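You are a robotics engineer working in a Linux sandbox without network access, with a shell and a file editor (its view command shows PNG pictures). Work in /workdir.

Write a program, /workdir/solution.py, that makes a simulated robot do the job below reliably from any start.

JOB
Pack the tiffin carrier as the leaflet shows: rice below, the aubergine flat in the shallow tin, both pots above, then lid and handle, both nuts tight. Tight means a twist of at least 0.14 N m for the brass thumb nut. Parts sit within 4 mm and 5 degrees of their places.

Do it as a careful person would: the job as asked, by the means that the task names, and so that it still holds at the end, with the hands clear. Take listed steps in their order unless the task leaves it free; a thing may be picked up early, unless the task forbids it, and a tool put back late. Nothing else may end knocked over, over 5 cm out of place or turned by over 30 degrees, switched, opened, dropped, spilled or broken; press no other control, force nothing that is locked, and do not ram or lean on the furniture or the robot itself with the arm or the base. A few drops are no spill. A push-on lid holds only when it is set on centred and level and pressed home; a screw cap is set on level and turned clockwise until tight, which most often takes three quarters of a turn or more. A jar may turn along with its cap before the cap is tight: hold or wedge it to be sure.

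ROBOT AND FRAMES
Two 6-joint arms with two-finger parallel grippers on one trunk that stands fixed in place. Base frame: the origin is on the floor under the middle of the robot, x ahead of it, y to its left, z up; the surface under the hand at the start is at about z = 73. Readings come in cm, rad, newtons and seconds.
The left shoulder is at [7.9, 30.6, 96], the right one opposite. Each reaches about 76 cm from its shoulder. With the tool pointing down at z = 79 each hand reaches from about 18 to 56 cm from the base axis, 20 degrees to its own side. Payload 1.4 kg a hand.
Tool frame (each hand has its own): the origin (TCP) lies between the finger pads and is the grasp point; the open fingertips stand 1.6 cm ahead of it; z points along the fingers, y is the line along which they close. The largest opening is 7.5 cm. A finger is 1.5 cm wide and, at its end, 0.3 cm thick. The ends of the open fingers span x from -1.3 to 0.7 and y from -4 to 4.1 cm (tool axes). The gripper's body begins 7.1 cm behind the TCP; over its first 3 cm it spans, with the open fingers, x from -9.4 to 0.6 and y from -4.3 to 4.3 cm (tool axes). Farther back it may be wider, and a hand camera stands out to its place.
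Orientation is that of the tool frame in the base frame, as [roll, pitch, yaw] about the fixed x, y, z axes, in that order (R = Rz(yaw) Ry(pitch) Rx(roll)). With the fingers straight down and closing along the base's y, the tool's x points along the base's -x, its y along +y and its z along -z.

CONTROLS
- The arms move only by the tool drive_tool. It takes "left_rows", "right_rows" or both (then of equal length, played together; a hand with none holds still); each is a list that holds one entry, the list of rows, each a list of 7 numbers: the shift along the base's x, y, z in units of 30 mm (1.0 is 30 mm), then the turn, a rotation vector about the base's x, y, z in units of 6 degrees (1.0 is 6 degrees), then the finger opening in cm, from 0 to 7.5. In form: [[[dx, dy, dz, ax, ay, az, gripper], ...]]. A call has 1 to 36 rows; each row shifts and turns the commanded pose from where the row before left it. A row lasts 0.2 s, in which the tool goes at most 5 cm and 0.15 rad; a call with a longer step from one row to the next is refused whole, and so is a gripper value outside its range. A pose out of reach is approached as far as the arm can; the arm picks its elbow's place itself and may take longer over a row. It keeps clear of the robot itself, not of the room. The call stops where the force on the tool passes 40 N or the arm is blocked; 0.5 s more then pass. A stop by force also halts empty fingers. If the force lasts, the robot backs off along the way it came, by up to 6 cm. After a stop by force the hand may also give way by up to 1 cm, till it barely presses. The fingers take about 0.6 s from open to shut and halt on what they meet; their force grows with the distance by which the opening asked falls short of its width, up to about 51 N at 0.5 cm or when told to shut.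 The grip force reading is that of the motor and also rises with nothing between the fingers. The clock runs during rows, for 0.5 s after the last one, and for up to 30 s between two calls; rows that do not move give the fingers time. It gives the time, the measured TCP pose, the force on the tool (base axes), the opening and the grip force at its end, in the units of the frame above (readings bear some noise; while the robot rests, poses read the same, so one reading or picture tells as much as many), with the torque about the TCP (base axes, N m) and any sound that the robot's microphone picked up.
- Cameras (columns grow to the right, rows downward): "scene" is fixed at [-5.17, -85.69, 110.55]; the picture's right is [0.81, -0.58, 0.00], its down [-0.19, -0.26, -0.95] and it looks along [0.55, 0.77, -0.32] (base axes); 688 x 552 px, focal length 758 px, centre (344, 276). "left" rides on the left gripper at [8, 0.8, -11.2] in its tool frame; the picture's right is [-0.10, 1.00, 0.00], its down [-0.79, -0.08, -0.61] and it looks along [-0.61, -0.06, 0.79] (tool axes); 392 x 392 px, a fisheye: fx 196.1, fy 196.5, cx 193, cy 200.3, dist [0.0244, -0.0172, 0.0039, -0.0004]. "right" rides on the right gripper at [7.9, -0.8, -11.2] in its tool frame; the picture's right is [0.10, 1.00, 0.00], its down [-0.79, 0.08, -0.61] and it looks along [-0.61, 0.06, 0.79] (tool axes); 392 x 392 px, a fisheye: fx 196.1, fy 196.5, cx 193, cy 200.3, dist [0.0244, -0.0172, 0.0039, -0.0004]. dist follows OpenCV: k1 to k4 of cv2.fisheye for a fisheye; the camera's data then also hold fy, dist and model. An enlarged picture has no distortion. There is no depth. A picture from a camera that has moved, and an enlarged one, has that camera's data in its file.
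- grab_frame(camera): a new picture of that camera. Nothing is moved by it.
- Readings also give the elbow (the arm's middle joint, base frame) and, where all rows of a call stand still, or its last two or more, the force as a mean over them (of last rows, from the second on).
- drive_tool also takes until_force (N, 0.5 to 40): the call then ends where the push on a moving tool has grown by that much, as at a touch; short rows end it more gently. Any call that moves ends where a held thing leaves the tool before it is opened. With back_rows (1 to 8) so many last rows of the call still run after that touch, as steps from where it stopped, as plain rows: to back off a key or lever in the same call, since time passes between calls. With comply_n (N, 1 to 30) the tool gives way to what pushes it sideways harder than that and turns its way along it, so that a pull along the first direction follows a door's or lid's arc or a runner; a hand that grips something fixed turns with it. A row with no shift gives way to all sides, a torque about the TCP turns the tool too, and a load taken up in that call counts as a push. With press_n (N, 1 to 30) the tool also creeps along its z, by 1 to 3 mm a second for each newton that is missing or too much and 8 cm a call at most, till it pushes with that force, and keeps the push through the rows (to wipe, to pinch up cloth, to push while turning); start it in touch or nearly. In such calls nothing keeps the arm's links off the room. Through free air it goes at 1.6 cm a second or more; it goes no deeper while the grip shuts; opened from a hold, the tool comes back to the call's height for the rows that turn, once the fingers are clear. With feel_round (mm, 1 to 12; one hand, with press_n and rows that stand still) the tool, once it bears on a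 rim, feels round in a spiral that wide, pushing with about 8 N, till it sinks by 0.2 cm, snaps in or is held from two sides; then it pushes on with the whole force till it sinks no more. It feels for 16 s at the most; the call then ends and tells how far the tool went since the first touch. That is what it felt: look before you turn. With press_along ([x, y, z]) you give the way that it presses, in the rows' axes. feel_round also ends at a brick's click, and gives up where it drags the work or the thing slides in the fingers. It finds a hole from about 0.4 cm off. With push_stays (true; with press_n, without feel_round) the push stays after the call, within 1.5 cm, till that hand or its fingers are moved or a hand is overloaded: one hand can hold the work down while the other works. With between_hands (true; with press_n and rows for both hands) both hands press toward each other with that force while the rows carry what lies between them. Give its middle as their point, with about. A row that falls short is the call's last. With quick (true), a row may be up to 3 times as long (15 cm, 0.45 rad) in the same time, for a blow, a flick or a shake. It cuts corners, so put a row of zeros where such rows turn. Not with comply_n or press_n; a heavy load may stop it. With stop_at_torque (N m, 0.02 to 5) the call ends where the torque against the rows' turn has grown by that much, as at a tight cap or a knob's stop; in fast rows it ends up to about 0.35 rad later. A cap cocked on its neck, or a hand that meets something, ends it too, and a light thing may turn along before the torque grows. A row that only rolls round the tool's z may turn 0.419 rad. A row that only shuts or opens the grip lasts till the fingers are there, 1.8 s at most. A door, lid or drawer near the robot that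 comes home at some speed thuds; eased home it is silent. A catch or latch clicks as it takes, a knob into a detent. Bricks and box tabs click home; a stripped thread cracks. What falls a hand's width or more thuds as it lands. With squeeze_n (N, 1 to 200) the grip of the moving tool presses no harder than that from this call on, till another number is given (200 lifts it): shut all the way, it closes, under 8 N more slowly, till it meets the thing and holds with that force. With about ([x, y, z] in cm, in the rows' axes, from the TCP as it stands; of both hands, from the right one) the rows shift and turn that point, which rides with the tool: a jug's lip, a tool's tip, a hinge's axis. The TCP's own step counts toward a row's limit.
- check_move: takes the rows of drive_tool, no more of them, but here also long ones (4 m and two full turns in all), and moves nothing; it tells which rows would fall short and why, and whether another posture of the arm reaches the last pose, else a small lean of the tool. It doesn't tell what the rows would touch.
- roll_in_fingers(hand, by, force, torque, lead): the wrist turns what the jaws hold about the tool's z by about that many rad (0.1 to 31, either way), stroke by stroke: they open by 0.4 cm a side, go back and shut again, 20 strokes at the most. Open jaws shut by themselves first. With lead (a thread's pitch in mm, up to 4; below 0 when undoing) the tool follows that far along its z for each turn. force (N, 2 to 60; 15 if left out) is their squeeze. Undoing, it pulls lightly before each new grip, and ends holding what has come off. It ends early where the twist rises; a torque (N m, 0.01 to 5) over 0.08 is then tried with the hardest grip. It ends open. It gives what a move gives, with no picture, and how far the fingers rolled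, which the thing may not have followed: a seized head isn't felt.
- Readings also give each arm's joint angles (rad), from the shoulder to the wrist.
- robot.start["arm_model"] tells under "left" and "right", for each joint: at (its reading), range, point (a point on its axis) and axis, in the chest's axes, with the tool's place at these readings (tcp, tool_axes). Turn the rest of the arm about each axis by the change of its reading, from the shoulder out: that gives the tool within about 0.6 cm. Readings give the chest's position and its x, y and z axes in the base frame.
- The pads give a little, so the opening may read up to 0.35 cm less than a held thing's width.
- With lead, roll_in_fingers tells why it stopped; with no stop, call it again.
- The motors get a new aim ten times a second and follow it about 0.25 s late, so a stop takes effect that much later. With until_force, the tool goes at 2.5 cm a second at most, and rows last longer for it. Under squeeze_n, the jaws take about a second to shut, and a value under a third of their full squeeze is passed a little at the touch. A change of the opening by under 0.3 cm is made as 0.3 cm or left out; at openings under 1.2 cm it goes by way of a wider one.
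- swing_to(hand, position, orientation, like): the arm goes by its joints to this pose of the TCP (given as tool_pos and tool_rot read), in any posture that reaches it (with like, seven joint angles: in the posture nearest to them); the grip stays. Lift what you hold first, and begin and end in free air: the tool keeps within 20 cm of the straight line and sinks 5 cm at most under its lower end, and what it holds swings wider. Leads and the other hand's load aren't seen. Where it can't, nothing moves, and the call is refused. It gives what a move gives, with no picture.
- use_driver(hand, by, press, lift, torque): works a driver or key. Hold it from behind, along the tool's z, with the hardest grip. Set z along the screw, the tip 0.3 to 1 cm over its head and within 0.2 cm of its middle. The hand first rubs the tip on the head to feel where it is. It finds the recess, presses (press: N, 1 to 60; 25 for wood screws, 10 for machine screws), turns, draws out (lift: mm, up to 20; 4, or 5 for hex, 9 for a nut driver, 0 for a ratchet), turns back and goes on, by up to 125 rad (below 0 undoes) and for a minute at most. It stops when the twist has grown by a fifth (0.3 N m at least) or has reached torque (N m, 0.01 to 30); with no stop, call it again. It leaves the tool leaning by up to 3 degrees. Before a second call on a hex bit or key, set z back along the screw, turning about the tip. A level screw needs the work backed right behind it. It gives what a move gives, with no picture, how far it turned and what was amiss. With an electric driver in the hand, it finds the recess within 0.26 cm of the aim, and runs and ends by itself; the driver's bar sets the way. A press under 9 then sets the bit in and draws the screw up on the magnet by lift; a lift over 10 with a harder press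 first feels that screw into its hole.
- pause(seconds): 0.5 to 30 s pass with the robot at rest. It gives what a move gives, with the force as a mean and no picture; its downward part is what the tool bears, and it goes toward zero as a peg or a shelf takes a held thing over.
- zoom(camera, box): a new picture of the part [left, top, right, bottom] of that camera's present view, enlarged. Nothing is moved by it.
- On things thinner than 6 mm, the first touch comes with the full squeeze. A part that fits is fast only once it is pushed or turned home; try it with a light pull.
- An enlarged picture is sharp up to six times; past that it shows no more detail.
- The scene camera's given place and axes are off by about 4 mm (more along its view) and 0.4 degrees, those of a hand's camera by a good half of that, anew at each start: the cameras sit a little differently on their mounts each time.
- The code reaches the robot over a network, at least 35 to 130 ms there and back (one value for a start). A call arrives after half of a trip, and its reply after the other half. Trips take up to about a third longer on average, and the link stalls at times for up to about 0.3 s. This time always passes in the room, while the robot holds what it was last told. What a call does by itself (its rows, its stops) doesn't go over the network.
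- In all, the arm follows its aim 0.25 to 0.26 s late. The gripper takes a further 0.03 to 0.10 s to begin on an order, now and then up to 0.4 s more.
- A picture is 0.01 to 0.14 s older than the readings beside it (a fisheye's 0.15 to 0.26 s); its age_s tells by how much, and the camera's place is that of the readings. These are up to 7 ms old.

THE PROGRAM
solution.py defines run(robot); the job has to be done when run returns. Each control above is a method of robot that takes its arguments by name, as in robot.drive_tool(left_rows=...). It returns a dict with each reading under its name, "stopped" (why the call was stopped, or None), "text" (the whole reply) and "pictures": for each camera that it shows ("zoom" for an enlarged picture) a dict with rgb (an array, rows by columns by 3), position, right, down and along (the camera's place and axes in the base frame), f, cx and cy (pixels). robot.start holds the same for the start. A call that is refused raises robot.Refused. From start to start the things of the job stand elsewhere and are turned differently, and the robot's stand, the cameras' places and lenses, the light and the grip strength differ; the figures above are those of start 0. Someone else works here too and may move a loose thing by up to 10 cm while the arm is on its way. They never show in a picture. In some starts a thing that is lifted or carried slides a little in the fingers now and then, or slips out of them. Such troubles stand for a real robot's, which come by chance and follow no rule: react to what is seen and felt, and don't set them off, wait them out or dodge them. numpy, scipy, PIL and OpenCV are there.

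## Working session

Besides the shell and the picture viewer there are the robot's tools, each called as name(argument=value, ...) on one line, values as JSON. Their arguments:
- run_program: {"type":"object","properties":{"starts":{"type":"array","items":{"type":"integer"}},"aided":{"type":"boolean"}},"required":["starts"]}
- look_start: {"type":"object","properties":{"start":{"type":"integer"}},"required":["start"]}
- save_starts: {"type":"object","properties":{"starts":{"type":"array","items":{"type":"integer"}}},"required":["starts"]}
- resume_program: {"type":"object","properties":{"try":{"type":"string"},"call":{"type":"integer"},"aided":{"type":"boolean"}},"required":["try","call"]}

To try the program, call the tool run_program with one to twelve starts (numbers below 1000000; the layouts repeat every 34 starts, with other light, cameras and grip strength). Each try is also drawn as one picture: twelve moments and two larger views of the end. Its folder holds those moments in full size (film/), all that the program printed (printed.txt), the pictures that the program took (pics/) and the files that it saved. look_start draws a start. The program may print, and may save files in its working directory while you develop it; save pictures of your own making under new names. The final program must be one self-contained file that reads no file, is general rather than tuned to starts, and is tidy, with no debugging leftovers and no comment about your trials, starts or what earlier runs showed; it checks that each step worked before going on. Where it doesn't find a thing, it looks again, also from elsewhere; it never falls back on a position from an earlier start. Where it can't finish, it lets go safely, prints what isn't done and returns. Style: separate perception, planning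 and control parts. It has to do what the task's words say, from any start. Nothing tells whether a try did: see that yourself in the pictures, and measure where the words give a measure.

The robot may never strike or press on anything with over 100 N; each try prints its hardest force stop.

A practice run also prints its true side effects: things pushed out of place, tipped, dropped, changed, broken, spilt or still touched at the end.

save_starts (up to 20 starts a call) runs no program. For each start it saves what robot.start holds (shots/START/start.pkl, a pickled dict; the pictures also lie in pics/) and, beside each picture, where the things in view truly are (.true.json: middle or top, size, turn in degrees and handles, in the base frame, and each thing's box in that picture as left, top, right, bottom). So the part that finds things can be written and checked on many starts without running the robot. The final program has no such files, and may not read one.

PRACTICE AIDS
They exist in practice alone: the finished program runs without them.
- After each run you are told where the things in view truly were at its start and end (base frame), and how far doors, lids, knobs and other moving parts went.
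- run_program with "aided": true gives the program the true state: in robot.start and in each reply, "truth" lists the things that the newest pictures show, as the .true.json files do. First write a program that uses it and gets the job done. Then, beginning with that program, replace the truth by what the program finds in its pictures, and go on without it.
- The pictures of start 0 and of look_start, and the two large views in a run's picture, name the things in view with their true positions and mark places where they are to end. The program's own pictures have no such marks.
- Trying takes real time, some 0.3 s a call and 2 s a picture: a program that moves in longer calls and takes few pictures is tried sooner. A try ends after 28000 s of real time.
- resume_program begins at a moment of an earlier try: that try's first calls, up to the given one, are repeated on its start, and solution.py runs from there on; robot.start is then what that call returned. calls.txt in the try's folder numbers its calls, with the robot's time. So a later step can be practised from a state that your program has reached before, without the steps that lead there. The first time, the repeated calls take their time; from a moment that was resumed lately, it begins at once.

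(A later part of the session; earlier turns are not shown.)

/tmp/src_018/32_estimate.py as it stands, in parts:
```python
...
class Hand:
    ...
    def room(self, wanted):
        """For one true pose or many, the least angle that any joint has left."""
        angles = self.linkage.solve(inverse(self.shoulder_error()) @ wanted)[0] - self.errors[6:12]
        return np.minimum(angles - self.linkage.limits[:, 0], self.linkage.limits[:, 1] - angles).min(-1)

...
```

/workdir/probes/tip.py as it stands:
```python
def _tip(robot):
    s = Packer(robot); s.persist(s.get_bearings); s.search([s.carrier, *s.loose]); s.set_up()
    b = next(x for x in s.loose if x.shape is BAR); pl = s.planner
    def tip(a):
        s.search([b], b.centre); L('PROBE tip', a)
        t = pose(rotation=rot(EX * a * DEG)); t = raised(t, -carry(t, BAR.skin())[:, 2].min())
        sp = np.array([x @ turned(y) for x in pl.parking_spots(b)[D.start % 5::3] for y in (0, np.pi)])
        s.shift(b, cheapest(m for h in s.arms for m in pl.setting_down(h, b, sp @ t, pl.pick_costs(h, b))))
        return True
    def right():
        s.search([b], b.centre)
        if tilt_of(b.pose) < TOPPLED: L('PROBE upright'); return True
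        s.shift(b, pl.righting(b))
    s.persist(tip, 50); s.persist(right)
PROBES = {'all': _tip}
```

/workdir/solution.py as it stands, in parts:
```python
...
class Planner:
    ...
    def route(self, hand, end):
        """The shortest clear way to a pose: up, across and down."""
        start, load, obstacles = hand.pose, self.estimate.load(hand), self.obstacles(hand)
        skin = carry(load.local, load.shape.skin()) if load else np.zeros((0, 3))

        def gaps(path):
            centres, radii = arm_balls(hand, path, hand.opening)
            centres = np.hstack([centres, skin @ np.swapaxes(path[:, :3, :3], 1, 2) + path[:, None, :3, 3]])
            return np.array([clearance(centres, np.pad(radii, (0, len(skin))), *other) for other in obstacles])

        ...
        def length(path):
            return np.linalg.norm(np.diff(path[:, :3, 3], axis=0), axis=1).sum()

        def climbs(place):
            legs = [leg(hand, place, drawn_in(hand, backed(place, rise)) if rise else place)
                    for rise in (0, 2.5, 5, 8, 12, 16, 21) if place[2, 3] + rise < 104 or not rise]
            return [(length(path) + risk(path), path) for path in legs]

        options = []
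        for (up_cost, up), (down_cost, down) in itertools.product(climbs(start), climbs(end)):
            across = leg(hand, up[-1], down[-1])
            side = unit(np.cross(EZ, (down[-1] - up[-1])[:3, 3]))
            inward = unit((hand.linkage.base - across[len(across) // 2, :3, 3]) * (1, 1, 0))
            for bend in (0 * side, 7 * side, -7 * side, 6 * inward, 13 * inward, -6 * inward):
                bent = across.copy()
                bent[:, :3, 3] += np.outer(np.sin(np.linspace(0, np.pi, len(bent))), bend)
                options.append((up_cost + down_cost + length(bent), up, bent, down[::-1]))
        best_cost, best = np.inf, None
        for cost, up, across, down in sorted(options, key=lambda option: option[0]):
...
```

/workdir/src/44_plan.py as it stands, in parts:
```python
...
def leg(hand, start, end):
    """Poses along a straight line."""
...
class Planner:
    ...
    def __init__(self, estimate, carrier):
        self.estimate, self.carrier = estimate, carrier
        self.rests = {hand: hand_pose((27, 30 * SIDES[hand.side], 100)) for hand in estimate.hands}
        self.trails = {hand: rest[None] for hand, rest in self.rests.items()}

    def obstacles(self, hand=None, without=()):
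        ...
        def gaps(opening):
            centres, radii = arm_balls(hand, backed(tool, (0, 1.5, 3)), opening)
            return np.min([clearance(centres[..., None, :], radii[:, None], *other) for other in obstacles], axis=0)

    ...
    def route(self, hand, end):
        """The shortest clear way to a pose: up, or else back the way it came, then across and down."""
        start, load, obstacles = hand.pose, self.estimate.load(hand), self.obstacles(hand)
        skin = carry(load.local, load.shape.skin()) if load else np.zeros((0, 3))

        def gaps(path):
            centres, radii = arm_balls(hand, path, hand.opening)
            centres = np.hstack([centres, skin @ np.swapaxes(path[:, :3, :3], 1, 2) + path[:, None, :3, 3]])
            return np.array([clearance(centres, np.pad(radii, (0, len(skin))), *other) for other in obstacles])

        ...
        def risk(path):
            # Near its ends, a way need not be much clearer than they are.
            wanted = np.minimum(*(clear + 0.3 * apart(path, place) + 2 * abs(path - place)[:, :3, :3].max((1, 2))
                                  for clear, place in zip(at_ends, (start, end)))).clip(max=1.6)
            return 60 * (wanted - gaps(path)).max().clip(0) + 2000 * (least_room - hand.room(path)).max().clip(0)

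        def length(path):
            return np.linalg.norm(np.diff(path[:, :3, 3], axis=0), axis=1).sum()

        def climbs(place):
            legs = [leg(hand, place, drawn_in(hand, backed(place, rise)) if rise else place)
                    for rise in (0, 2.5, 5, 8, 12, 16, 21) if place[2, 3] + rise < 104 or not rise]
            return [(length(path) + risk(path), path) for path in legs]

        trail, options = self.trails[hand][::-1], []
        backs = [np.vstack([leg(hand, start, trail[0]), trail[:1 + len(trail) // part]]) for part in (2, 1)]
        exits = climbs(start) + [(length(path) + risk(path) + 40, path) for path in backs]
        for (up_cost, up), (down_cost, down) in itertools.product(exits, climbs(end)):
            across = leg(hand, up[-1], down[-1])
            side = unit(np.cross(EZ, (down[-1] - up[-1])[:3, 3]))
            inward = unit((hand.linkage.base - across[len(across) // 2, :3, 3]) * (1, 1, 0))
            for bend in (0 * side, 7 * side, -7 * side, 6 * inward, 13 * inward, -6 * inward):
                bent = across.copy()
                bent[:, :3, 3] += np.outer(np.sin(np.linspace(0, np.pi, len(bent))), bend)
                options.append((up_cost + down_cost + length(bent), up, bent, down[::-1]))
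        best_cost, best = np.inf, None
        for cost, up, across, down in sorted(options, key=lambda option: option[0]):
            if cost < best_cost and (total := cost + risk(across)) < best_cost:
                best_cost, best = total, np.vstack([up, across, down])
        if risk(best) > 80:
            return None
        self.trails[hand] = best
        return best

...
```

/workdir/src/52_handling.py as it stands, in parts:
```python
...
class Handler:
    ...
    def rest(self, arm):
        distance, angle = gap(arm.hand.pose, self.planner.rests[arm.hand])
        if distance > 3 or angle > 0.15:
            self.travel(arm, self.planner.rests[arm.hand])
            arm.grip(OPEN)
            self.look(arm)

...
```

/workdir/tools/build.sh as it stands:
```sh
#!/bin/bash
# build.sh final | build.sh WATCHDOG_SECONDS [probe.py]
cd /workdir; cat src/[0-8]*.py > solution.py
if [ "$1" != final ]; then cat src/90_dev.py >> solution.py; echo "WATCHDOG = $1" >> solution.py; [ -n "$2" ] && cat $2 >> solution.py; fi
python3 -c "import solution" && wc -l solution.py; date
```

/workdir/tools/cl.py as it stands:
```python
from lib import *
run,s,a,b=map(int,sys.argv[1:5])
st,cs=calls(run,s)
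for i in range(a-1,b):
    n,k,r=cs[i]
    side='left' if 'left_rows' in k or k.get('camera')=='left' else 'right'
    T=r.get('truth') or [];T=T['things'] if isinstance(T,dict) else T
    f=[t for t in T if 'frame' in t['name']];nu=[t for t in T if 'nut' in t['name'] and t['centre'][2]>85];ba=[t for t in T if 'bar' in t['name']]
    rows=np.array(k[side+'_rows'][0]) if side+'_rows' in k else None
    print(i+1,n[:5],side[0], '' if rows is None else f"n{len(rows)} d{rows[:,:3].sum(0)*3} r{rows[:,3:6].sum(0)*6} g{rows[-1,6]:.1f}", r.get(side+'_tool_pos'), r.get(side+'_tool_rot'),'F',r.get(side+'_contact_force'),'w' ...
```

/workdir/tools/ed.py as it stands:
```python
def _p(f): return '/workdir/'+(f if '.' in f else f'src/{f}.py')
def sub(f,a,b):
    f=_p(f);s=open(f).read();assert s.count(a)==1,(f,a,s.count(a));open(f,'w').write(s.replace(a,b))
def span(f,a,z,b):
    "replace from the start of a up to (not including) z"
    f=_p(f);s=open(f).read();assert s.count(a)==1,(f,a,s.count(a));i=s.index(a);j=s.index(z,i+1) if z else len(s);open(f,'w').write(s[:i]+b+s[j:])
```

```bash
cd /workdir && cat src/10_geometry.py | head -60; cat src/32_estimate.py
```

```text
"""Packs the tiffin carrier as its leaflet shows.

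Lengths are in cm, angles in rad, poses are 4 x 4 matrices in the base frame.
The file has five parts: geometry, the shapes of the things, perception,
planning and control; the steps of the job follow at the end.
"""
import contextlib
import itertools
from collections import namedtuple
from functools import cache

import cv2
import numpy as np
from scipy.spatial import ConvexHull
from scipy.spatial.transform import Rotation

cv2.setNumThreads(1)

# =============================================================================
# Geometry
# =============================================================================

DEG = np.pi / 180
EX, EY, EZ = np.eye(3)


def unit(v):
    v = np.asarray(v, float)
    return v / (np.linalg.norm(v, axis=-1, keepdims=True) + 1e-12)


def wrap(angle):
    return (angle + np.pi) % (2 * np.pi) - np.pi


def skew(v):
    return np.array([[0, -v[2], v[1]], [v[2], 0, -v[0]], [-v[1], v[0], 0.0]])


def rot(vector):
    return cv2.Rodrigues(np.asarray(vector, float))[0]


def rotvec(matrix):
    return Rotation.from_matrix(matrix).as_rotvec()


def pose(position=(0, 0, 0), rotation=None):
    result = np.eye(4)
    result[:3, 3] = position
    if rotation is not None:
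        result[:3, :3] = rotation
    return result


def upright(x, y, z, yaw=0.0):
    return pose((x, y, z), rot(EZ * yaw))


def inverse(frame):
# =============================================================================
# Perception: one Kalman filter for the arms' errors and the things' places
# =============================================================================

class Hand:
    """Where a hand truly is: its reading, put right by errors of the shoulder and joints.

    A joint's error has a fixed offset, a sag under the arm's weight, a part
    that drifts with the posture and some play.
    """

    DRIFT = np.array([0.1, 0.12, 0.15, 0.25, 0.25, 0.25]) * DEG
    SIZES = np.r_[1.0, 0.5, 0.5, np.repeat([0.6, 2.2, 2.2, 1.2, 1.2], 3) * DEG, DRIFT, DRIFT / 2]

    def __init__(self, side, linkage, slot):
        self.side, self.linkage, self.slot = side, linkage, slot
        self.errors = np.zeros(len(self.SIZES))
        self.reading = self.pose = self.sensitivity = self.opening = self.mount = None

    @property
    def shape(self):
        return hand_shape(round(self.opening, 2))

    def shoulder_error(self):
        return pose(self.linkage.base) @ twist(self.errors[:6]) @ pose(-self.linkage.base)

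    def room(self, wanted):
        """For one true pose or many, the least angle that any joint has left."""
        angles = self.linkage.solve(inverse(self.shoulder_error()) @ wanted)[0] - self.errors[6:12]
        return np.minimum(angles - self.linkage.limits[:, 0], self.linkage.limits[:, 1] - angles).min(-1)

    def corrected(self, reading):
        """The true pose for a reading, and how it moves with each error."""
        _, axes, points = self.linkage.solve(reading)
        lever = (axes * np.cross(carry(reading, (-4, 0, -12)) - points, -EZ)).sum(1) / 30
        mix = np.hstack([np.eye(6), np.diag(lever), np.eye(6), np.eye(6)])
        result = self.shoulder_error()
        for axis, point, error in zip(axes, points, mix @ self.errors[6:]):
            turn = rot(axis * error)
            result = result @ pose(point - turn @ point, turn)
        return result @ reading, np.c_[adjoint(pose(self.linkage.base)),
                                       np.c_[np.cross(points, axes), axes].T @ mix]

    def refresh(self):
        self.pose, self.sensitivity = self.corrected(self.reading)

    def reading_for(self, wanted):
        reading = wanted
        for _ in range(3):
            reading = reading @ inverse(self.corrected(reading)[0]) @ wanted
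        return reading


class Body:
    """A thing or a camera; `local` is its pose in the frame of what carries it.

    Its `kind` is the shape that it had before other parts were joined to it.
    """

    def __init__(self, name, shape, slot):
        self.name, self.shape, self.kind, self.slot = name, shape, shape, slot
        self.local, self.parent = np.eye(4), None
        self.known = self.touched = False
        self.failed_grips = []

    @property
    def pose(self):
        return self.local if self.parent is None else self.parent.pose @ self.local

    @property
    def centre(self):
        return carry(self.pose, self.shape.middle)

    @property
    def loaded(self):
        return self.shape is not self.kind


class Estimate:
    """All that is believed about hands, cameras and things, with its covariance."""

    def __init__(self):
        self.hands, self.bodies = [], []
        self.covariance = np.zeros((0, 0))
        self.board, self.platter = self.add('board', BOARD), self.add('platter', PLATTER)

    @property
    def things(self):
        missing = self.missing
        return [body for body in self.bodies if body.shape and body.known and body.parent not in missing]

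    @property
    def missing(self):
        return [body for body in self.bodies if not body.known]

    def load(self, hand):
        """The thing that a hand carries, if any."""
        return next((body for body in self.things if body.parent is hand), None)

    def extend(self, spread):
        old = len(self.covariance)
        self.covariance = np.pad(self.covariance, (0, len(spread)))
        self.covariance[old:, old:] = spread
        return slice(old, old + len(spread))

    def add_hand(self, side, linkage):
        self.hands.append(Hand(side, linkage, self.extend(np.diag(Hand.SIZES ** 2))))
        return self.hands[-1]

    def add(self, name, shape=None):
        self.bodies.append(Body(name, shape, self.extend(np.zeros((6, 6)))))
        return self.bodies[-1]

    def sensitivity(self, item):
        """How an item's pose in the base frame moves with each unknown."""
        result = np.zeros((6, len(self.covariance)))
        while isinstance(item, Body):
            result[:, item.slot] = adjoint(item.pose)
            item = item.parent
        if item is not None:
            result[:, item.slot] = item.sensitivity
        return result

    def relation(self, item, other):
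        return adjoint(inverse(item.pose)) @ (self.sensitivity(item) - self.sensitivity(other))

    def spread(self, item, other=None):
        """The covariance of an item's pose as seen from another."""
        relation = self.relation(item, other)
        return relation @ self.covariance @ relation.T

    def hand_moved(self, hand, reading, jolt=0.0):
        """Takes a new reading; what was known of drift and play fades with the way gone."""
        if hand.reading is not None:
            way = abs(hand.linkage.solve(reading)[0] - hand.linkage.solve(hand.reading)[0])
            way = way + 0.5 * way.max() + jolt
            keep = np.r_[np.ones(18), np.exp(-way / 1.5), np.exp(-way / 0.02)]
            hand.errors *= keep
            self.covariance[hand.slot] *= keep[:, None]
            self.covariance[:, hand.slot] *= keep
            self.covariance[hand.slot, hand.slot] += np.diag((1 - keep ** 2) * Hand.SIZES ** 2)
        hand.reading = reading
        hand.refresh()

    def loosen(self, body, spread):
        """A body may have moved by about this much."""
        self.covariance[body.slot, body.slot] += spread

    def put(self, body, local, spread, parent=None):
        """Forgets where a body was."""
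        body.local, body.parent, body.known = local, parent, True
        self.covariance[body.slot] = self.covariance[:, body.slot] = 0
        self.loosen(body, spread)

    def hand_over(self, body, parent):
        """A body is carried by another parent from now on."""
        change = np.eye(len(self.covariance))
        change[body.slot] = self.relation(body, parent)
        self.covariance = change @ self.covariance @ change.T
        body.local, body.parent = inverse(parent.pose) @ body.pose if parent else body.pose, parent

    def merge(self, body, whole, local):
        """A body has become a part of another."""
        whole.shape = whole.shape.joined(body.shape, local)
        self.bodies.remove(body)

    def correct(self, step):
        for hand in self.hands:
            hand.errors += step[hand.slot]
            hand.refresh()
        for body in self.bodies:
            body.local = body.local @ twist(step[body.slot])

    def absorb(self, camera, item, fit):
        """Takes in a fit of a thing or a hand to a camera's picture."""
        sizes, directions = np.linalg.eigh(fit.information)
        sizes, directions = np.sqrt(sizes[sizes > 1e-3]), directions[:, sizes > 1e-3].T
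        root = sizes[:, None] * directions
        noise = np.eye(len(root)) + root @ fit.shape.vagueness(inverse(fit.pose)[:3, 3]) @ root.T
        rows = root @ self.relation(item, camera)
        shared = self.covariance @ rows.T
        gain = shared @ np.linalg.inv(rows @ shared + noise)
        total = np.zeros(len(gain))
        for _ in range(2):
            offset = untwist(inverse(item.pose) @ camera.pose @ fit.pose)
            step = gain @ (root @ offset + directions @ fit.pull / sizes + rows @ total) - total
            self.correct(step)
            total += step
        self.covariance -= gain @ shared.T
        self.covariance = (self.covariance + self.covariance.T) / 2

    def floor(self, points):
        """The height of the table, or of what stands on it, under some points."""
        heights = np.full(len(points), TABLE_Z)
        for body in self.things:
            if body.shape.floor and body.parent is None:
                local = carry(inverse(levelled(body.pose)), points) * (1, 1, 0) + EZ * (body.shape.floor - 0.05)
                level = body.pose[2, 3] + body.shape.floor
                heights = np.maximum(heights, level * (body.shape.distance(local) < 0))
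        return heights

    def vacant(self, point):
        return all(body.shape.distance(carry(inverse(body.pose), point)) > 0
                   for body in self.things if body.shape not in FIXED)

    def screens(self, camera, shape, place, item=None):
        """What may hide parts of a shape at some place from a camera."""
        into = inverse(camera.pose)
        target = carry(into @ place, shape.middle)
        found = [(STAND, into, 0.0)]
        for other in self.hands + self.things:
            frame = into @ other.pose
            middle = carry(frame, other.shape.middle)
            nearest = target * np.clip(middle @ target / (target @ target), 0, 1)
            if other not in (item, self.board) and \
                    np.linalg.norm(middle - nearest) < other.shape.extent + shape.extent:
                found.append((other.shape, frame, 0.1 if isinstance(other, Hand) else -0.03))
        return found
```

```bash
cd /workdir && cp src/44_plan.py /tmp/44.bak && python3 - <<'EOF'
s=open('/workdir/src/44_plan.py').read()
s=s.replace("""        if risk(best) > 80:
""","""        if risk(best) > 80:
            print('EXITS',[(round(c),p[-1,:3,3].round().tolist()) for c,p in exits],'DOWN',[round(c) for c,p in climbs(end)],best_cost,risk(best),gaps(best).min(1).round(1),gaps(best).argmin(1),hand.room(best).round(2),best[::4,:3,3].round().tolist());raise SystemExit
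""")
open('/workdir/src/44_plan.py','w').write(s)
EOF
FALL=1 timeout 300 python3 tools/dry.py 5 | tail -8 | cut -c1-1250; cp /tmp/44.bak src/44_plan.py
```

```text
5 site (34, 6, -120) ['handle'] hand:l0/0.0 > fram:l22/0.0 > rice:l11/1.8 shal:l11/1.7 aube:l0/3.0 aube:l0/4.2 aube:l33/3.7 deep:r22/1.5 dal :r33/2.9 chut:r11/2.4 lid:r22/1.6 FALL [43. 29. 75.] 10.2 hand:l-4/0.0 > EXITS [(0, [38.0, -21.0, 83.0]), (135, [32.0, -18.0, 86.0]), (111, [30.0, -17.0, 88.0]), (80, [30.0, -17.0, 91.0]), (91, [30.0, -17.0, 95.0]), (115, [30.0, -17.0, 99.0]), (184, [47.0, 10.0, 95.0]), (226, [43.0, 30.0, 78.0])] DOWN [0, 4] 160.13776330918208 96.90630297606387 [ 2.  2.  1.  2.  2. -0.  2.  1.  2.  2.] [0 0 2 0 0 9 0 1 0 0] [0.52 0.54 0.55 0.57 0.59 0.61 0.64 0.66 0.66 0.66 0.67 0.67 0.67 0.67 0.67 0.71 0.74 0.78 0.78 0.75 0.74 0.72 0.7  0.69 0.68 0.67 0.67 0.66 0.66 0.66 0.66 0.66 0.66 0.67 0.67 0.68 0.69 0.71 0.72
 0.65 0.57 0.49 0.41 0.32 0.24 0.16 0.16 0.16] [[38.0, -21.0, 83.0], [35.0, -20.0, 88.0], [33.0, -19.0, 93.0], [31.0, -17.0, 98.0], [30.0, -14.0, 99.0], [30.0, -8.0, 99.0], [29.0, -2.0, 99.0], [28.0, 3.0, 99.0], [28.0, 9.0, 99.0], [27.0, 15.0, 99.0], [27.0, 21.0, 99.0], [26.0, 27.0, 99.0]]
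| 406s 190c 209p 
```

```bash
cd /workdir && cat > tools/_e.py <<'EOF'
from ed import *
sub('44_plan', """        self.trails = {hand: rest[None] for hand, rest in self.rests.items()}
""", "")
sub('44_plan', '''"""The shortest clear way to a pose: up, or else back the way it came, then across and down."""''', '''"""The shortest clear way to a pose: up, across and down."""''')
span('44_plan', "        trail, options = self.trails", "            across = leg(", """        options = []
        for (up_cost, up), (down_cost, down) in itertools.product(climbs(start), climbs(end)):
""")
sub('44_plan', """        if risk(best) > 80:
            return None
        self.trails[hand] = best
        return best
""", """        return best if risk(best) < 100 else None
""")
EOF
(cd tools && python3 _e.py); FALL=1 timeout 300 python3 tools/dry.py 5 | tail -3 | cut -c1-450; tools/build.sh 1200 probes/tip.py
```

```text
5 site (34, 6, -120) ['handle'] hand:l0/0.0 > fram:l22/0.0 > rice:l11/1.8 shal:l11/1.7 aube:l0/3.0 aube:l0/4.2 aube:l33/3.7 deep:r22/1.5 dal :r33/2.9 chut:r11/2.4 lid:r22/1.6 FALL [43. 29. 75.] 10.2 hand:l-4/0.0 > hand:r22/1.2 nut:r11/1.7 S195/6 S195/6 nut:r33/2.5 S195/5 The carrier is packed, and both nuts are tight.
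| 845s 409c 308p 
2597 solution.py
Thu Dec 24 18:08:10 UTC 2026
```

run_program(starts=[73,62,79,49], aided=true)

```text
start 73: the program ran to its end; ended at 218 s after 142 calls; force stops 0; side effects: none; picture: runs/019_start73/film.png
truly, at the start (base frame, cm): tiffin frame middle [51.0, 8.0, 82.8], turned -89.0 degrees; rice tin middle [56.3, 28.6, 76.6], turned -89.0 degrees; shallow tin middle [39.3, 26.4, 75.7], turned -89.0 degrees; deep tin middle [56.7, -11.9, 76.6], turned -89.0 degrees; golden aubergine round middle [28.9, 39.5, 75.4], turned -40.0 degrees; golden aubergine round middle [41.7, 48.8, 74.5], turned -95.0 degrees; golden aubergine round middle [60.8, 43.1, 75.0], turned -155.0 degrees; dal pot middle [62.2, -26.4, 75.9], turned 171.0 degrees; chutney pot middle [41.5, -30.1, 75.9], turned 19.0 degrees; tiffin lid middle [39.2, -9.6, 75.5], turned -89.0 degrees; handle bar middle [31.7, 7.2, 76.7], turned -64.0 degrees; brass thumb nut middle [33.1, -28.6, 75.0], turned 22.0 degrees; brass thumb nut middle [30.2, -18.7, 75.0], turned 101.0 degrees; green styling board middle [46.0, 8.0, 73.6], turned -89.0 degrees; long platter middle [42.1, 42.1, 74.5], turned -89.0 degrees
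truly, at the end (base frame, cm): tiffin frame middle [34.0, 6.0, 82.8], turned -121.0 degrees; rice tin middle [56.3, 28.6, 76.6], turned -89.0 degrees; shallow tin middle [39.3, 26.4, 75.7], turned -89.0 degrees; deep tin middle [56.7, -11.9, 76.6], turned -89.0 degrees; golden aubergine round middle [28.9, 39.5, 75.4], turned -40.0 degrees; golden aubergine round middle [41.7, 48.8, 74.5], turned -95.0 degrees; golden aubergine round middle [60.8, 43.1, 75.0], turned -155.0 degrees; dal pot middle [62.2, -26.4, 75.9], turned 171.0 degrees; chutney pot middle [42.4, -30.6, 75.9], turned 17.0 degrees; tiffin lid middle [39.2, -9.6, 75.5], turned -89.0 degrees; handle bar middle [42.2, -21.6, 76.7], turned -121.0 degrees; brass thumb nut middle [33.1, -28.6, 75.0], turned 22.0 degrees; brass thumb nut middle [30.2, -18.7, 75.0], turned 101.0 degrees; long platter middle [42.1, 42.1, 74.5], turned -89.0 degrees; green styling board middle [46.0, 8.0, 73.6], turned -89.0 degrees

start 62: the program ran to its end; ended at 267 s after 161 calls; force stops 0; side effects: tiffin board is still touched; picture: runs/019_start62/film.png
truly, at the start (base frame, cm): tiffin frame middle [40.9, 8.7, 82.8], turned -89.0 degrees; rice tin middle [46.1, 29.3, 76.6], turned -89.0 degrees; shallow tin middle [29.2, 27.1, 75.7], turned -89.0 degrees; deep tin middle [46.6, -11.2, 76.6], turned -89.0 degrees; golden aubergine round middle [20.7, 45.6, 75.6], turned 47.0 degrees; golden aubergine round middle [32.0, 42.8, 75.6], turned 11.0 degrees; golden aubergine round middle [45.2, 41.8, 75.4], turned -82.0 degrees; dal pot middle [52.4, -31.8, 75.4], turned 153.0 degrees; chutney pot middle [34.4, -27.3, 75.9], turned 129.0 degrees; tiffin lid middle [30.3, -9.4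, 75.5], turned -164.0 degrees; handle bar middle [19.4, 13.5, 76.7], turned 98.0 degrees; brass thumb nut middle [19.2, -12.6, 75.0], turned -167.0 degrees; brass thumb nut middle [24.4, -27.0, 75.0], turned 94.0 degrees; green styling board middle [35.9, 8.7, 73.6], turned -89.0 degrees; long platter middle [32.0, 42.8, 74.5], turned -89.0 degrees
truly, at the end (base frame, cm): tiffin frame middle [37.1, 6.8, 82.8], turned -116.0 degrees; rice tin middle [46.2, 29.7, 76.6], turned -88.0 degrees; shallow tin middle [29.2, 27.1, 75.7], turned -89.0 degrees; deep tin middle [46.6, -11.2, 76.6], turned -89.0 degrees; golden aubergine round middle [20.7, 45.6, 75.6], turned 47.0 degrees; golden aubergine round middle [32.0, 42.8, 75.6], turned 11.0 degrees; golden aubergine round middle [45.2, 41.8, 75.4], turned -82.0 degrees; dal pot middle [52.4, -31.8, 75.4], turned 153.0 degrees; chutney pot middle [33.9, -27.8, 75.9], turned 131.0 degrees; tiffin lid middle [28.9, -7.2, 75.5], turned -167.0 degrees; handle bar middle [39.2, -20.7, 75.1], turned -166.0 degrees; brass thumb nut middle [19.2, -12.6, 75.0], turned -167.0 degrees; brass thumb nut middle [24.4, -27.0, 75.0], turned 94.0 degrees; green styling board middle [35.9, 8.7, 73.6], turned -89.0 degrees; tiffin leaflet middle [71.3, 4.1, 86.3], turned -96.0 degrees
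Trying again: the arm fell short

start 79: the program ran to its end; ended at 213 s after 138 calls; force stops 0; side effects: none; picture: runs/019_start79/film.png
truly, at the start (base frame, cm): tiffin frame middle [51.3, 13.0, 82.8], turned -90.0 degrees; rice tin middle [56.8, 33.5, 76.6], turned -90.0 degrees; shallow tin middle [36.9, 31.3, 75.7], turned -163.0 degrees; deep tin middle [56.8, -7.0, 76.6], turned -90.0 degrees; golden aubergine round middle [29.3, 46.0, 75.4], turned 133.0 degrees; golden aubergine round middle [42.7, 49.5, 75.6], turned -48.0 degrees; golden aubergine round middle [59.2, 47.3, 75.0], turned 121.0 degrees; dal pot middle [59.9, -27.6, 75.5], turned -42.0 degrees; chutney pot middle [39.9, -23.4, 75.9], turned -127.0 degrees; tiffin lid middle [39.3, -4.5, 75.5], turned -90.0 degrees; handle bar middle [35.8, 13.0, 76.7], turned -90.0 degrees; brass thumb nut middle [30.1, -22.4, 75.0], turned 4.0 degrees; brass thumb nut middle [29.4, -12.4, 75.0], turned -156.0 degrees; green styling board middle [46.3, 13.0, 73.6], turned -90.0 degrees; long platter middle [42.8, 47.2, 74.5], turned -90.0 degrees; dish cloth middle [2.9, -72.9, 91.1], its own corners [[18.2, -56.8, 91.1], [-12.1, -57.6, 91.1], [-11.8, -88.0, 91.1], [18.4, -87.2, 91.1]], 100% lying open
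truly, at the end (base frame, cm): tiffin frame middle [33.1, 7.7, 82.8], turned -129.0 degrees; rice tin middle [56.8, 33.5, 76.6], turned -90.0 degrees; shallow tin middle [36.9, 31.3, 75.7], turned -163.0 degrees; deep tin middle [56.8, -7.0, 76.6], turned -90.0 degrees; golden aubergine round middle [29.3, 46.0, 75.4], turned 133.0 degrees; golden aubergine round middle [42.7, 49.5, 75.6], turned -48.0 degrees; golden aubergine round middle [59.2, 47.3, 75.0], turned 121.0 degrees; dal pot middle [59.9, -27.6, 75.5], turned -42.0 degrees; chutney pot middle [39.9, -23.4, 75.9], turned -127.0 degrees; tiffin lid middle [39.3, -4.5, 75.5], turned -90.0 degrees; handle bar middle [46.7, 11.6, 76.9], turned -2.0 degrees; brass thumb nut middle [30.1, -22.4, 75.0], turned 4.0 degrees; brass thumb nut middle [29.4, -12.4, 75.0], turned -156.0 degrees; green styling board middle [46.3, 13.0, 73.6], turned -90.0 degrees; long platter middle [42.8, 47.2, 74.5], turned -90.0 degrees; tiffin leaflet middle [80.5, 11.3, 86.3], turned -82.0 degrees

start 49: the program ran to its end; ended at 254 s after 166 calls; force stops 0; side effects: none; picture: runs/019_start49/film.png
truly, at the start (base frame, cm): tiffin frame middle [52.5, 16.1, 82.8], turned -90.0 degrees; rice tin middle [55.3, 35.7, 76.6], turned -90.0 degrees; shallow tin middle [33.9, 34.4, 75.7], turned 156.0 degrees; deep tin middle [56.7, -6.6, 76.6], turned 80.0 degrees; golden aubergine round middle [38.8, 54.8, 74.9], turned 58.0 degrees; golden aubergine round middle [47.1, 49.1, 75.6], turned 109.0 degrees; golden aubergine round middle [55.2, 49.8, 75.4], turned 23.0 degrees; dal pot middle [57.7, -29.9, 74.7], turned 15.0 degrees; chutney pot middle [41.9, -20.0, 75.9], turned -132.0 degrees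; tiffin lid middle [37.7, -2.3, 75.5], turned -90.0 degrees; handle bar middle [37.9, 15.4, 76.7], turned 93.0 degrees; brass thumb nut middle [34.8, -25.1, 74.0], turned 76.0 degrees; brass thumb nut middle [32.7, -18.6, 75.0], turned 87.0 degrees; long platter middle [41.4, 49.4, 74.5], turned -90.0 degrees; dish cloth middle [2.9, -72.9, 91.1], its own corners [[18.2, -56.8, 91.1], [-12.0, -57.6, 91.1], [-11.8, -88.0, 91.1], [18.5, -87.2, 91.1]], 100% lying open; camera rig leaflet middle [41.7, -79.4, 121.3], turned -90.0 degrees
truly, at the end (base frame, cm): tiffin frame middle [32.9, -4.1, 82.8], turned -60.0 degrees; rice tin middle [55.3, 35.7, 76.6], turned -90.0 degrees; shallow tin middle [33.9, 34.4, 75.7], turned 156.0 degrees; deep tin middle [56.7, -6.6, 76.6], turned 80.0 degrees; golden aubergine round middle [38.8, 54.8, 74.9], turned 58.0 degrees; golden aubergine round middle [47.1, 49.1, 75.6], turned 109.0 degrees; golden aubergine round middle [55.2, 49.8, 75.4], turned 23.0 degrees; dal pot middle [57.7, -29.9, 74.7], turned 15.0 degrees; chutney pot middle [41.9, -20.0, 75.9], turned -132.0 degrees; tiffin lid middle [44.1, -31.7, 74.3], turned -135.0 degrees; handle bar middle [47.8, 17.6, 76.7], turned -149.0 degrees; brass thumb nut middle [34.8, -25.1, 74.0], turned 76.0 degrees; brass thumb nut middle [32.7, -18.6, 75.0], turned 87.0 degrees; green styling board middle [44.8, 15.2, 73.6], turned -90.0 degrees; tiffin leaflet middle [77.4, 17.3, 86.3], turned -86.0 degrees; long platter middle [41.4, 49.4, 74.5], turned -90.0 degrees
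```

```bash
cd /workdir; for s in 73 62 79 49; do echo == $s; awk '/PROBE tip/{f=1} f' runs/019_start$s/log.txt | grep -v '^    ' | cut -c1-170 | sed 's/ w[0-9]* u[0-9]*//' ; done
```

```text
== 73
[c90 p47 t128] PROBE tip 50
[c90 p47 t128] PICK handle left [28.8 24.9 78.8] hd-90 ln22 room0.53 cost1.6
[c94 p49 t133] confirm bar [28.8 24.5 76.7] t0 err[0.5 0.1 0. ] T0
[c97 p51 t135] confirm bar [28.9 24.5 76.7] t0 err[ 0.6  0.1 -0. ] T0
[c103 p51 t146] SET DOWN handle [41.04 36.55 75.03]
[c106 p53 t153] obs bar [40.8 38.6 78.1] t46 err[0.8 0.  0.1] T46
[c108 p53 t157] release bar [40.9 38.4 76.8] t51 err[ 0.9 -0.2 -1.2] T46
[c110 p53 t160] STEP right []
[c114 p55 t164] discover left bar [41.3 40.3 75. ] t97 err[ 1.1  0.4 -0.5] T88 | missing []
[c114 p55 t164] PICK handle left [41.1 42.2 75.9] hd-0 ln11 room0.97 cost66.9
[c118 p57 t172] confirm bar [41.  39.9 75.4] t92 err[ 0.8 -0.  -0.1] T88
[c122 p59 t175] confirm bar [41.  39.9 75.5] t87 err[0.8 0.  0. ] T88
[c127 p59 t184] SET DOWN handle [ 42.75 -21.95  74.58]
[c131 p61 t197] obs bar [ 43.6 -22.3  79.2] t24 err[ 0.2 -0.3  0.1] T25
[c133 p61 t201] release bar [ 43.7 -22.7  77. ] t24 err[ 0.3 -0.7 -2.1] T25
[c142 p65 t216] discover right chutney [ 42.5 -30.9  76. ] t1 err[ 0.1 -0.3  0.1] T0; bar [ 42.5 -21.8  76.6] t0 err[ 0.3 -0.2 -0.1] T0 | missing []
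[c142 p65 t216] discover right  | missing []
[c142 p65 t216] PROBE upright
[c142 p65 t216] END
== 62
[c76 p41 t114] PROBE tip 50
[c76 p41 t114] PICK handle right [19.7 13.3 78.7] hd97 ln19 room0.61 cost5.2
[c84 p44 t126] confirm bar [19.3 13.8 76.7] t0 err[-0.1  0.3  0. ] T0
[c88 p46 t130] confirm bar [19.3 13.8 76.7] t0 err[-0.1  0.3  0. ] T0
[c94 p46 t140] SET DOWN handle [ 44.83 -36.34  73.85]
[c98 p48 t151] obs bar [ 45.5 -33.9  77.8] t48 err[ 0.1 -0.1 -0.1] T48
[c100 p48 t154] release bar [ 45.8 -34.8  75.3] t51 err[ 0.4 -1.  -2.6] T48
[c102 p48 t157] STEP right []
[c106 p50 t161] discover right bar [ 46.6 -33.5  73.9] t97 err[ 0.1  0.  -0.1] T97 | missing []
[c106 p50 t161] PICK handle right [ 47.  -31.8  74.8] hd-30 ln33 room0.98 cost28.7
[c111 p52 t172] confirm bar [ 46.6 -33.5  73.9] t97 err[ 0.1  0.  -0.1] T97
[c114 p54 t173] confirm bar [ 46.7 -33.5  73.9] t97 err[ 0.2 -0.  -0.1] T97
[c120 p54 t183] SET DOWN handle [44.69 17.6  74.84]
[c123 p56 t192] UNSEEN bar [44.1 18.6 78.6] t38 err[-0.1  0.7 -0.3] T53
[c126 p56 t198] release bar [44.1 19.1 77.3] t37 err[-0.1  1.2 -1.6] T53
[c135 p60 t210] discover left rice [46.3 30.  76.5] t0 err[ 0.1  0.3 -0.1] T0; bar [43.5 19.2 75.1] t97 err[ 0.   0.3 -0.2] T100 | missing []
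[c135 p60 t210] discover left  | missing []
[c135 p60 t210] PICK handle left [42.  19.9 76. ] hd55 ln11 room0.91 cost9.5
[c139 p62 t219] confirm bar [43.6 19.3 75.1] t97 err[ 0.1  0.4 -0.2] T100
[c143 p64 t222] confirm bar [43.6 19.2 75.1] t97 err[ 0.1  0.3 -0.2] T100
[c148 p64 t231] SET DOWN handle [ 40.72 -22.9   74.6 ]
[c152 p66 t250] obs bar [ 41.7 -24.   80.6] t23 err[ 0.  -0.1 -0. ] T24
[c159 p66 t263] release bar [ 41.6 -23.9  77.7] t22 err[-0.1 -0.  -2.9] T24
[c161 p66 t266] SETBACK the arm fell short
[c161 p66 t266] STEP g []
[c161 p66 t266] PROBE upright
[c161 p66 t266] END
== 79
[c86 p43 t127] PROBE tip 50
[c86 p43 t127] PICK handle left [44.1 41.8 78.8] hd-0 ln22 room1.13 cost1.7
[c91 p45 t133] confirm bar [44.5 41.8 76.7] t0 err[-0.6  0.3  0. ] T0
[c94 p47 t136] confirm bar [44.5 41.8 76.8] t0 err[-0.6  0.3  0.1] T0
[c100 p47 t146] SET DOWN handle [46.13 11.86 75.02]
[c103 p49 t154] obs bar [43.7 12.1 78. ] t48 err[-0.8  0.2  0. ] T48
[c105 p49 t158] release bar [44.4 11.8 76.7] t51 err[-0.1 -0.1 -1.3] T48
[c107 p49 t161] STEP right []
[c111 p51 t166] discover left bar [42.5 11.8 75. ] t97 err[-0.9  0.2 -0.1] T97 | missing []
[c111 p51 t166] PICK handle left [40.8 12.2 75.9] hd-91 ln22 room0.96 cost43.4
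[c116 p53 t176] confirm bar [42.5 11.8 75.1] t97 err[-0.9  0.2 -0. ] T97
[c119 p55 t179] confirm bar [42.5 11.7 75.1] t97 err[-0.9  0.1 -0. ] T97
[c125 p55 t189] SET DOWN handle [46.13 11.88 74.59]
[c128 p57 t196] obs bar [46.7 11.3 79.7] t23 err[-0.7  0.1  0. ] T24
[c131 p57 t201] release bar [46.2 10.8 77.2] t23 err[-1.2 -0.4 -2.5] T24
[c138 p60 t210] discover left frame [32.1  7.9 82.7] t0 err[-1.   0.2 -0.1] T0; bar [46.  11.6 76.6] t0 err[-0.7 -0.  -0.3] T2 | missing []
[c138 p60 t210] discover left  | missing []
[c138 p60 t210] PROBE upright
[c138 p60 t210] END
== 49
[c102 p52 t152] PROBE tip 50
[c102 p52 t152] PICK handle left [38.  16.1 78.8] hd-87 ln11 room0.94 cost1.0
[c106 p54 t159] confirm bar [37.9 15.7 76.7] t0 err[0.  0.3 0. ] T0
[c109 p56 t162] confirm bar [37.9 15.7 76.7] t0 err[-0.   0.3  0. ] T0
[c114 p56 t170] SET DOWN handle [47.99 17.98 75.06]
[c117 p58 t174] obs bar [45.7 16.8 78.5] t50 err[ 0.1  0.2 -0. ] T50
[c120 p58 t179] release bar [46.4 17.1 76.7] t51 err[ 0.8  0.5 -1.8] T50
[c122 p58 t182] STEP right []
[c126 p60 t187] discover left  | missing ['bar']
[c130 p63 t191] discover left  | missing ['bar']
[c132 p64 t196] discover left  | missing ['bar']
[c134 p65 t200] discover left  | missing ['bar']
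[c137 p67 t204] discover left  | missing ['bar']
[c140 p69 t210] discover left bar [44.7 16.2 75.1] t97 err[ 0.1  0.3 -0.1] T97 | missing []
[c140 p69 t210] PICK handle left [43.1 15.6 76. ] hd-58 ln11 room0.98 cost9.1
[c144 p71 t218] confirm bar [44.7 16.1 75.1] t97 err[ 0.1  0.2 -0.1] T97
[c147 p73 t220] confirm bar [44.6 16.1 75.1] t97 err[ 0.   0.2 -0.1] T97
[c155 p73 t233] SET DOWN handle [47.96 17.99 74.63]
[c158 p75 t239] obs bar [48.3 17.1 79.1] t23 err[0.2 0.5 0. ] T24
[c160 p75 t244] release bar [48.5 17.1 76.9] t23 err[ 0.4  0.5 -2.2] T24
[c166 p77 t253] discover left bar [47.9 18.  76.6] t0 err[ 0.1  0.4 -0.1] T0 | missing []
[c166 p77 t253] PROBE upright
[c166 p77 t253] END
```

```bash
cd /workdir && tail -22 runs/019_start62/log.txt | cut -c1-200; python3 tools/cl.py 019 62 149 162 | cut -c1-220; ls runs/019_start62 runs/019_start62/film | head -40
```

```text
    p61 boar! 6v10p100 fram 71 bar 59 shal 78 plat 91 rice 77 roun 81 
[c139 p62 t219 w405 u43] confirm bar [43.6 19.3 75.1] t97 err[ 0.1  0.4 -0.2] T100
    s(0.5) 1.06/1.3 0.13/1.4 0.20/0.6
    p62 bar 69 
    p63 boar! 0v7p100 fram 74 bar 67 shal 77 rice 69 plat 90 roun 77 
[c143 p64 t222 w410 u44] confirm bar [43.6 19.2 75.1] t97 err[ 0.1  0.3 -0.2] T100
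    s(0.15) 0.23/0.7 0.13/0.4
    s(0.08) 0.41/0.4 0.03/0.3
    grip left 0.0 -> 1.43 27.1
[c148 p64 t231 w419 u44] SET DOWN handle [ 40.72 -22.9   74.6 ]
    went left [ 41.5 -23.4  80.8] hd-152 ln3 room0.42 off [1.7  0.03]
    p64 bar 68 
    p65 boar 58 deep 77 bar 76 lid 84 chut 80 dal 74 
[c152 p66 t250 w460 u50] obs bar [ 41.7 -24.   80.6] t23 err[ 0.  -0.1 -0. ] T24
    s(0.25) 1.55/5.5 1.65/4.7 1.52/5.3 1.28/3.3 0.67/2.2 0.62/1.5 0.56/1.0
[c159 p66 t263 w486 u50] release bar [ 41.6 -23.9  77.7] t22 err[-0.1 -0.  -2.9] T24
    open3.5
[c161 p66 t266 w493 u50] SETBACK the arm fell short
[c161 p66 t266 w493 u50] STEP g []
[c161 p66 t266 w493 u50] PROBE upright
    p66 bar 70 
[c161 p66 t266 w493 u50] END
149 drive l n36 d[-11.08 -13.51  22.9 ] r[  33.42   -3.23 -123.57] g0.0 [30.3, 6.51, 100.71] [2.41, 0.079, 1.793] F [2.3, -3.9, -0.9] w 1.43 [([36.5, 6.9], -120.0)]
150 drive l n31 d[ 11.47 -30.21 -20.13] r[-10.29 -24.03 -81.52] g0.0 [42.28, -24.01, 82.24] [1.854, 0.002, 0.326] F [-2.0, 3.4, 5.5] w 1.43 [([36.5, 6.9], -120.0)]
151 grab_ l  None None F None w None [([36.5, 6.9], -120.0)]
152 zoom l  None None F None w None [([36.5, 6.9], -120.0)]
153 drive l n5 d[-0.42  0.19 -2.91] r[-0.48  3.2  -4.48] g0.0 [42.61, -24.35, 81.67] [1.794, 0.01, 0.264] F [-0.2, -1.5, 9.8] w 1.43 [([36.7, 6.9], -119.0)]
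154 drive l n5 d[-0.71  0.53 -2.38] r[ 3.03  3.49 -0.82] g0.0 [42.48, -24.39, 81.33] [1.78, 0.01, 0.248] F [0.4, -0.2, 12.4] w 1.43 [([36.9, 7.0], -118.0)]
155 drive l n5 d[-0.58  0.57 -2.04] r[3.83 3.67 0.07] g0.0 [42.57, -24.54, 80.5] [1.805, 0.072, 0.255] F [2.8, -1.3, 11.5] w 1.53 [([37.1, 6.8], -116.0)]
156 drive l n3 d[-0.67  0.72 -1.21] r[ 3.32 -0.13 -0.38] g0.0 [42.36, -24.08, 79.89] [1.825, 0.061, 0.264] F [3.9, 0.1, 11.6] w 1.67 [([37.1, 6.8], -116.0)]
157 drive l n5 d[-0.45  0.26 -0.6 ] r[ 2.06  0.21 -0.81] g0.0 [42.27, -24.13, 79.86] [1.84, 0.045, 0.263] F [3.9, -0.9, 12.9] w 1.67 [([37.1, 6.8], -116.0)]
158 drive l n5 d[-0.36  0.31 -0.57] r[ 1.    0.87 -0.69] g0.0 [42.4, -23.93, 79.49] [1.857, 0.042, 0.264] F [3.2, -1.1, 13.5] w 1.8 [([37.1, 6.8], -116.0)]
159 drive l n7 d[-0.55  0.12 -1.19] r[0.02 0.01 0.  ] g0.0 [42.18, -23.9, 79.32] [1.825, 0.022, 0.264] F [4.2, 1.9, 18.2] w 1.8 [([37.1, 6.8], -116.0)]
160 drive l n2 d[0. 0. 0.] r[0. 0. 0.] g3.5 [41.92, -23.82, 78.71] [1.848, 0.0, 0.253] F [3.7, 2.5, 15.3] w 3.5 [([37.1, 6.8], -116.0)]
161 drive l n9 d[-2.75  7.1   4.39] r[ 0.1   0.12 -0.  ] g3.5 [36.75, -15.06, 76.48] [2.071, 0.096, 0.229] F [1.5, -2.1, 0.7] w 3.47 [([37.1, 6.8], -116.0)]
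runs/019_start62:
calls.pkl
calls.txt
dbg
film
film.png
log.txt
pics
printed.txt
solution.py
state_0.pkl
state_102.pkl
state_161.pkl
state_52.pkl
state_76.pkl

runs/019_start62/film:
00_0s.png
01_23s.png
02_36s.png
03_55s.png
04_76s.png
05_99s.png
06_111s.png
07_135s.png
08_167s.png
09_206s.png
10_231s.png
11_267s.pngTraceback (most recent call last):
  File "/workdir/tools/cl.py", line 5, in <module>
    n,k,r=cs[i]
          ~~^^^
IndexError: list index out of range
```

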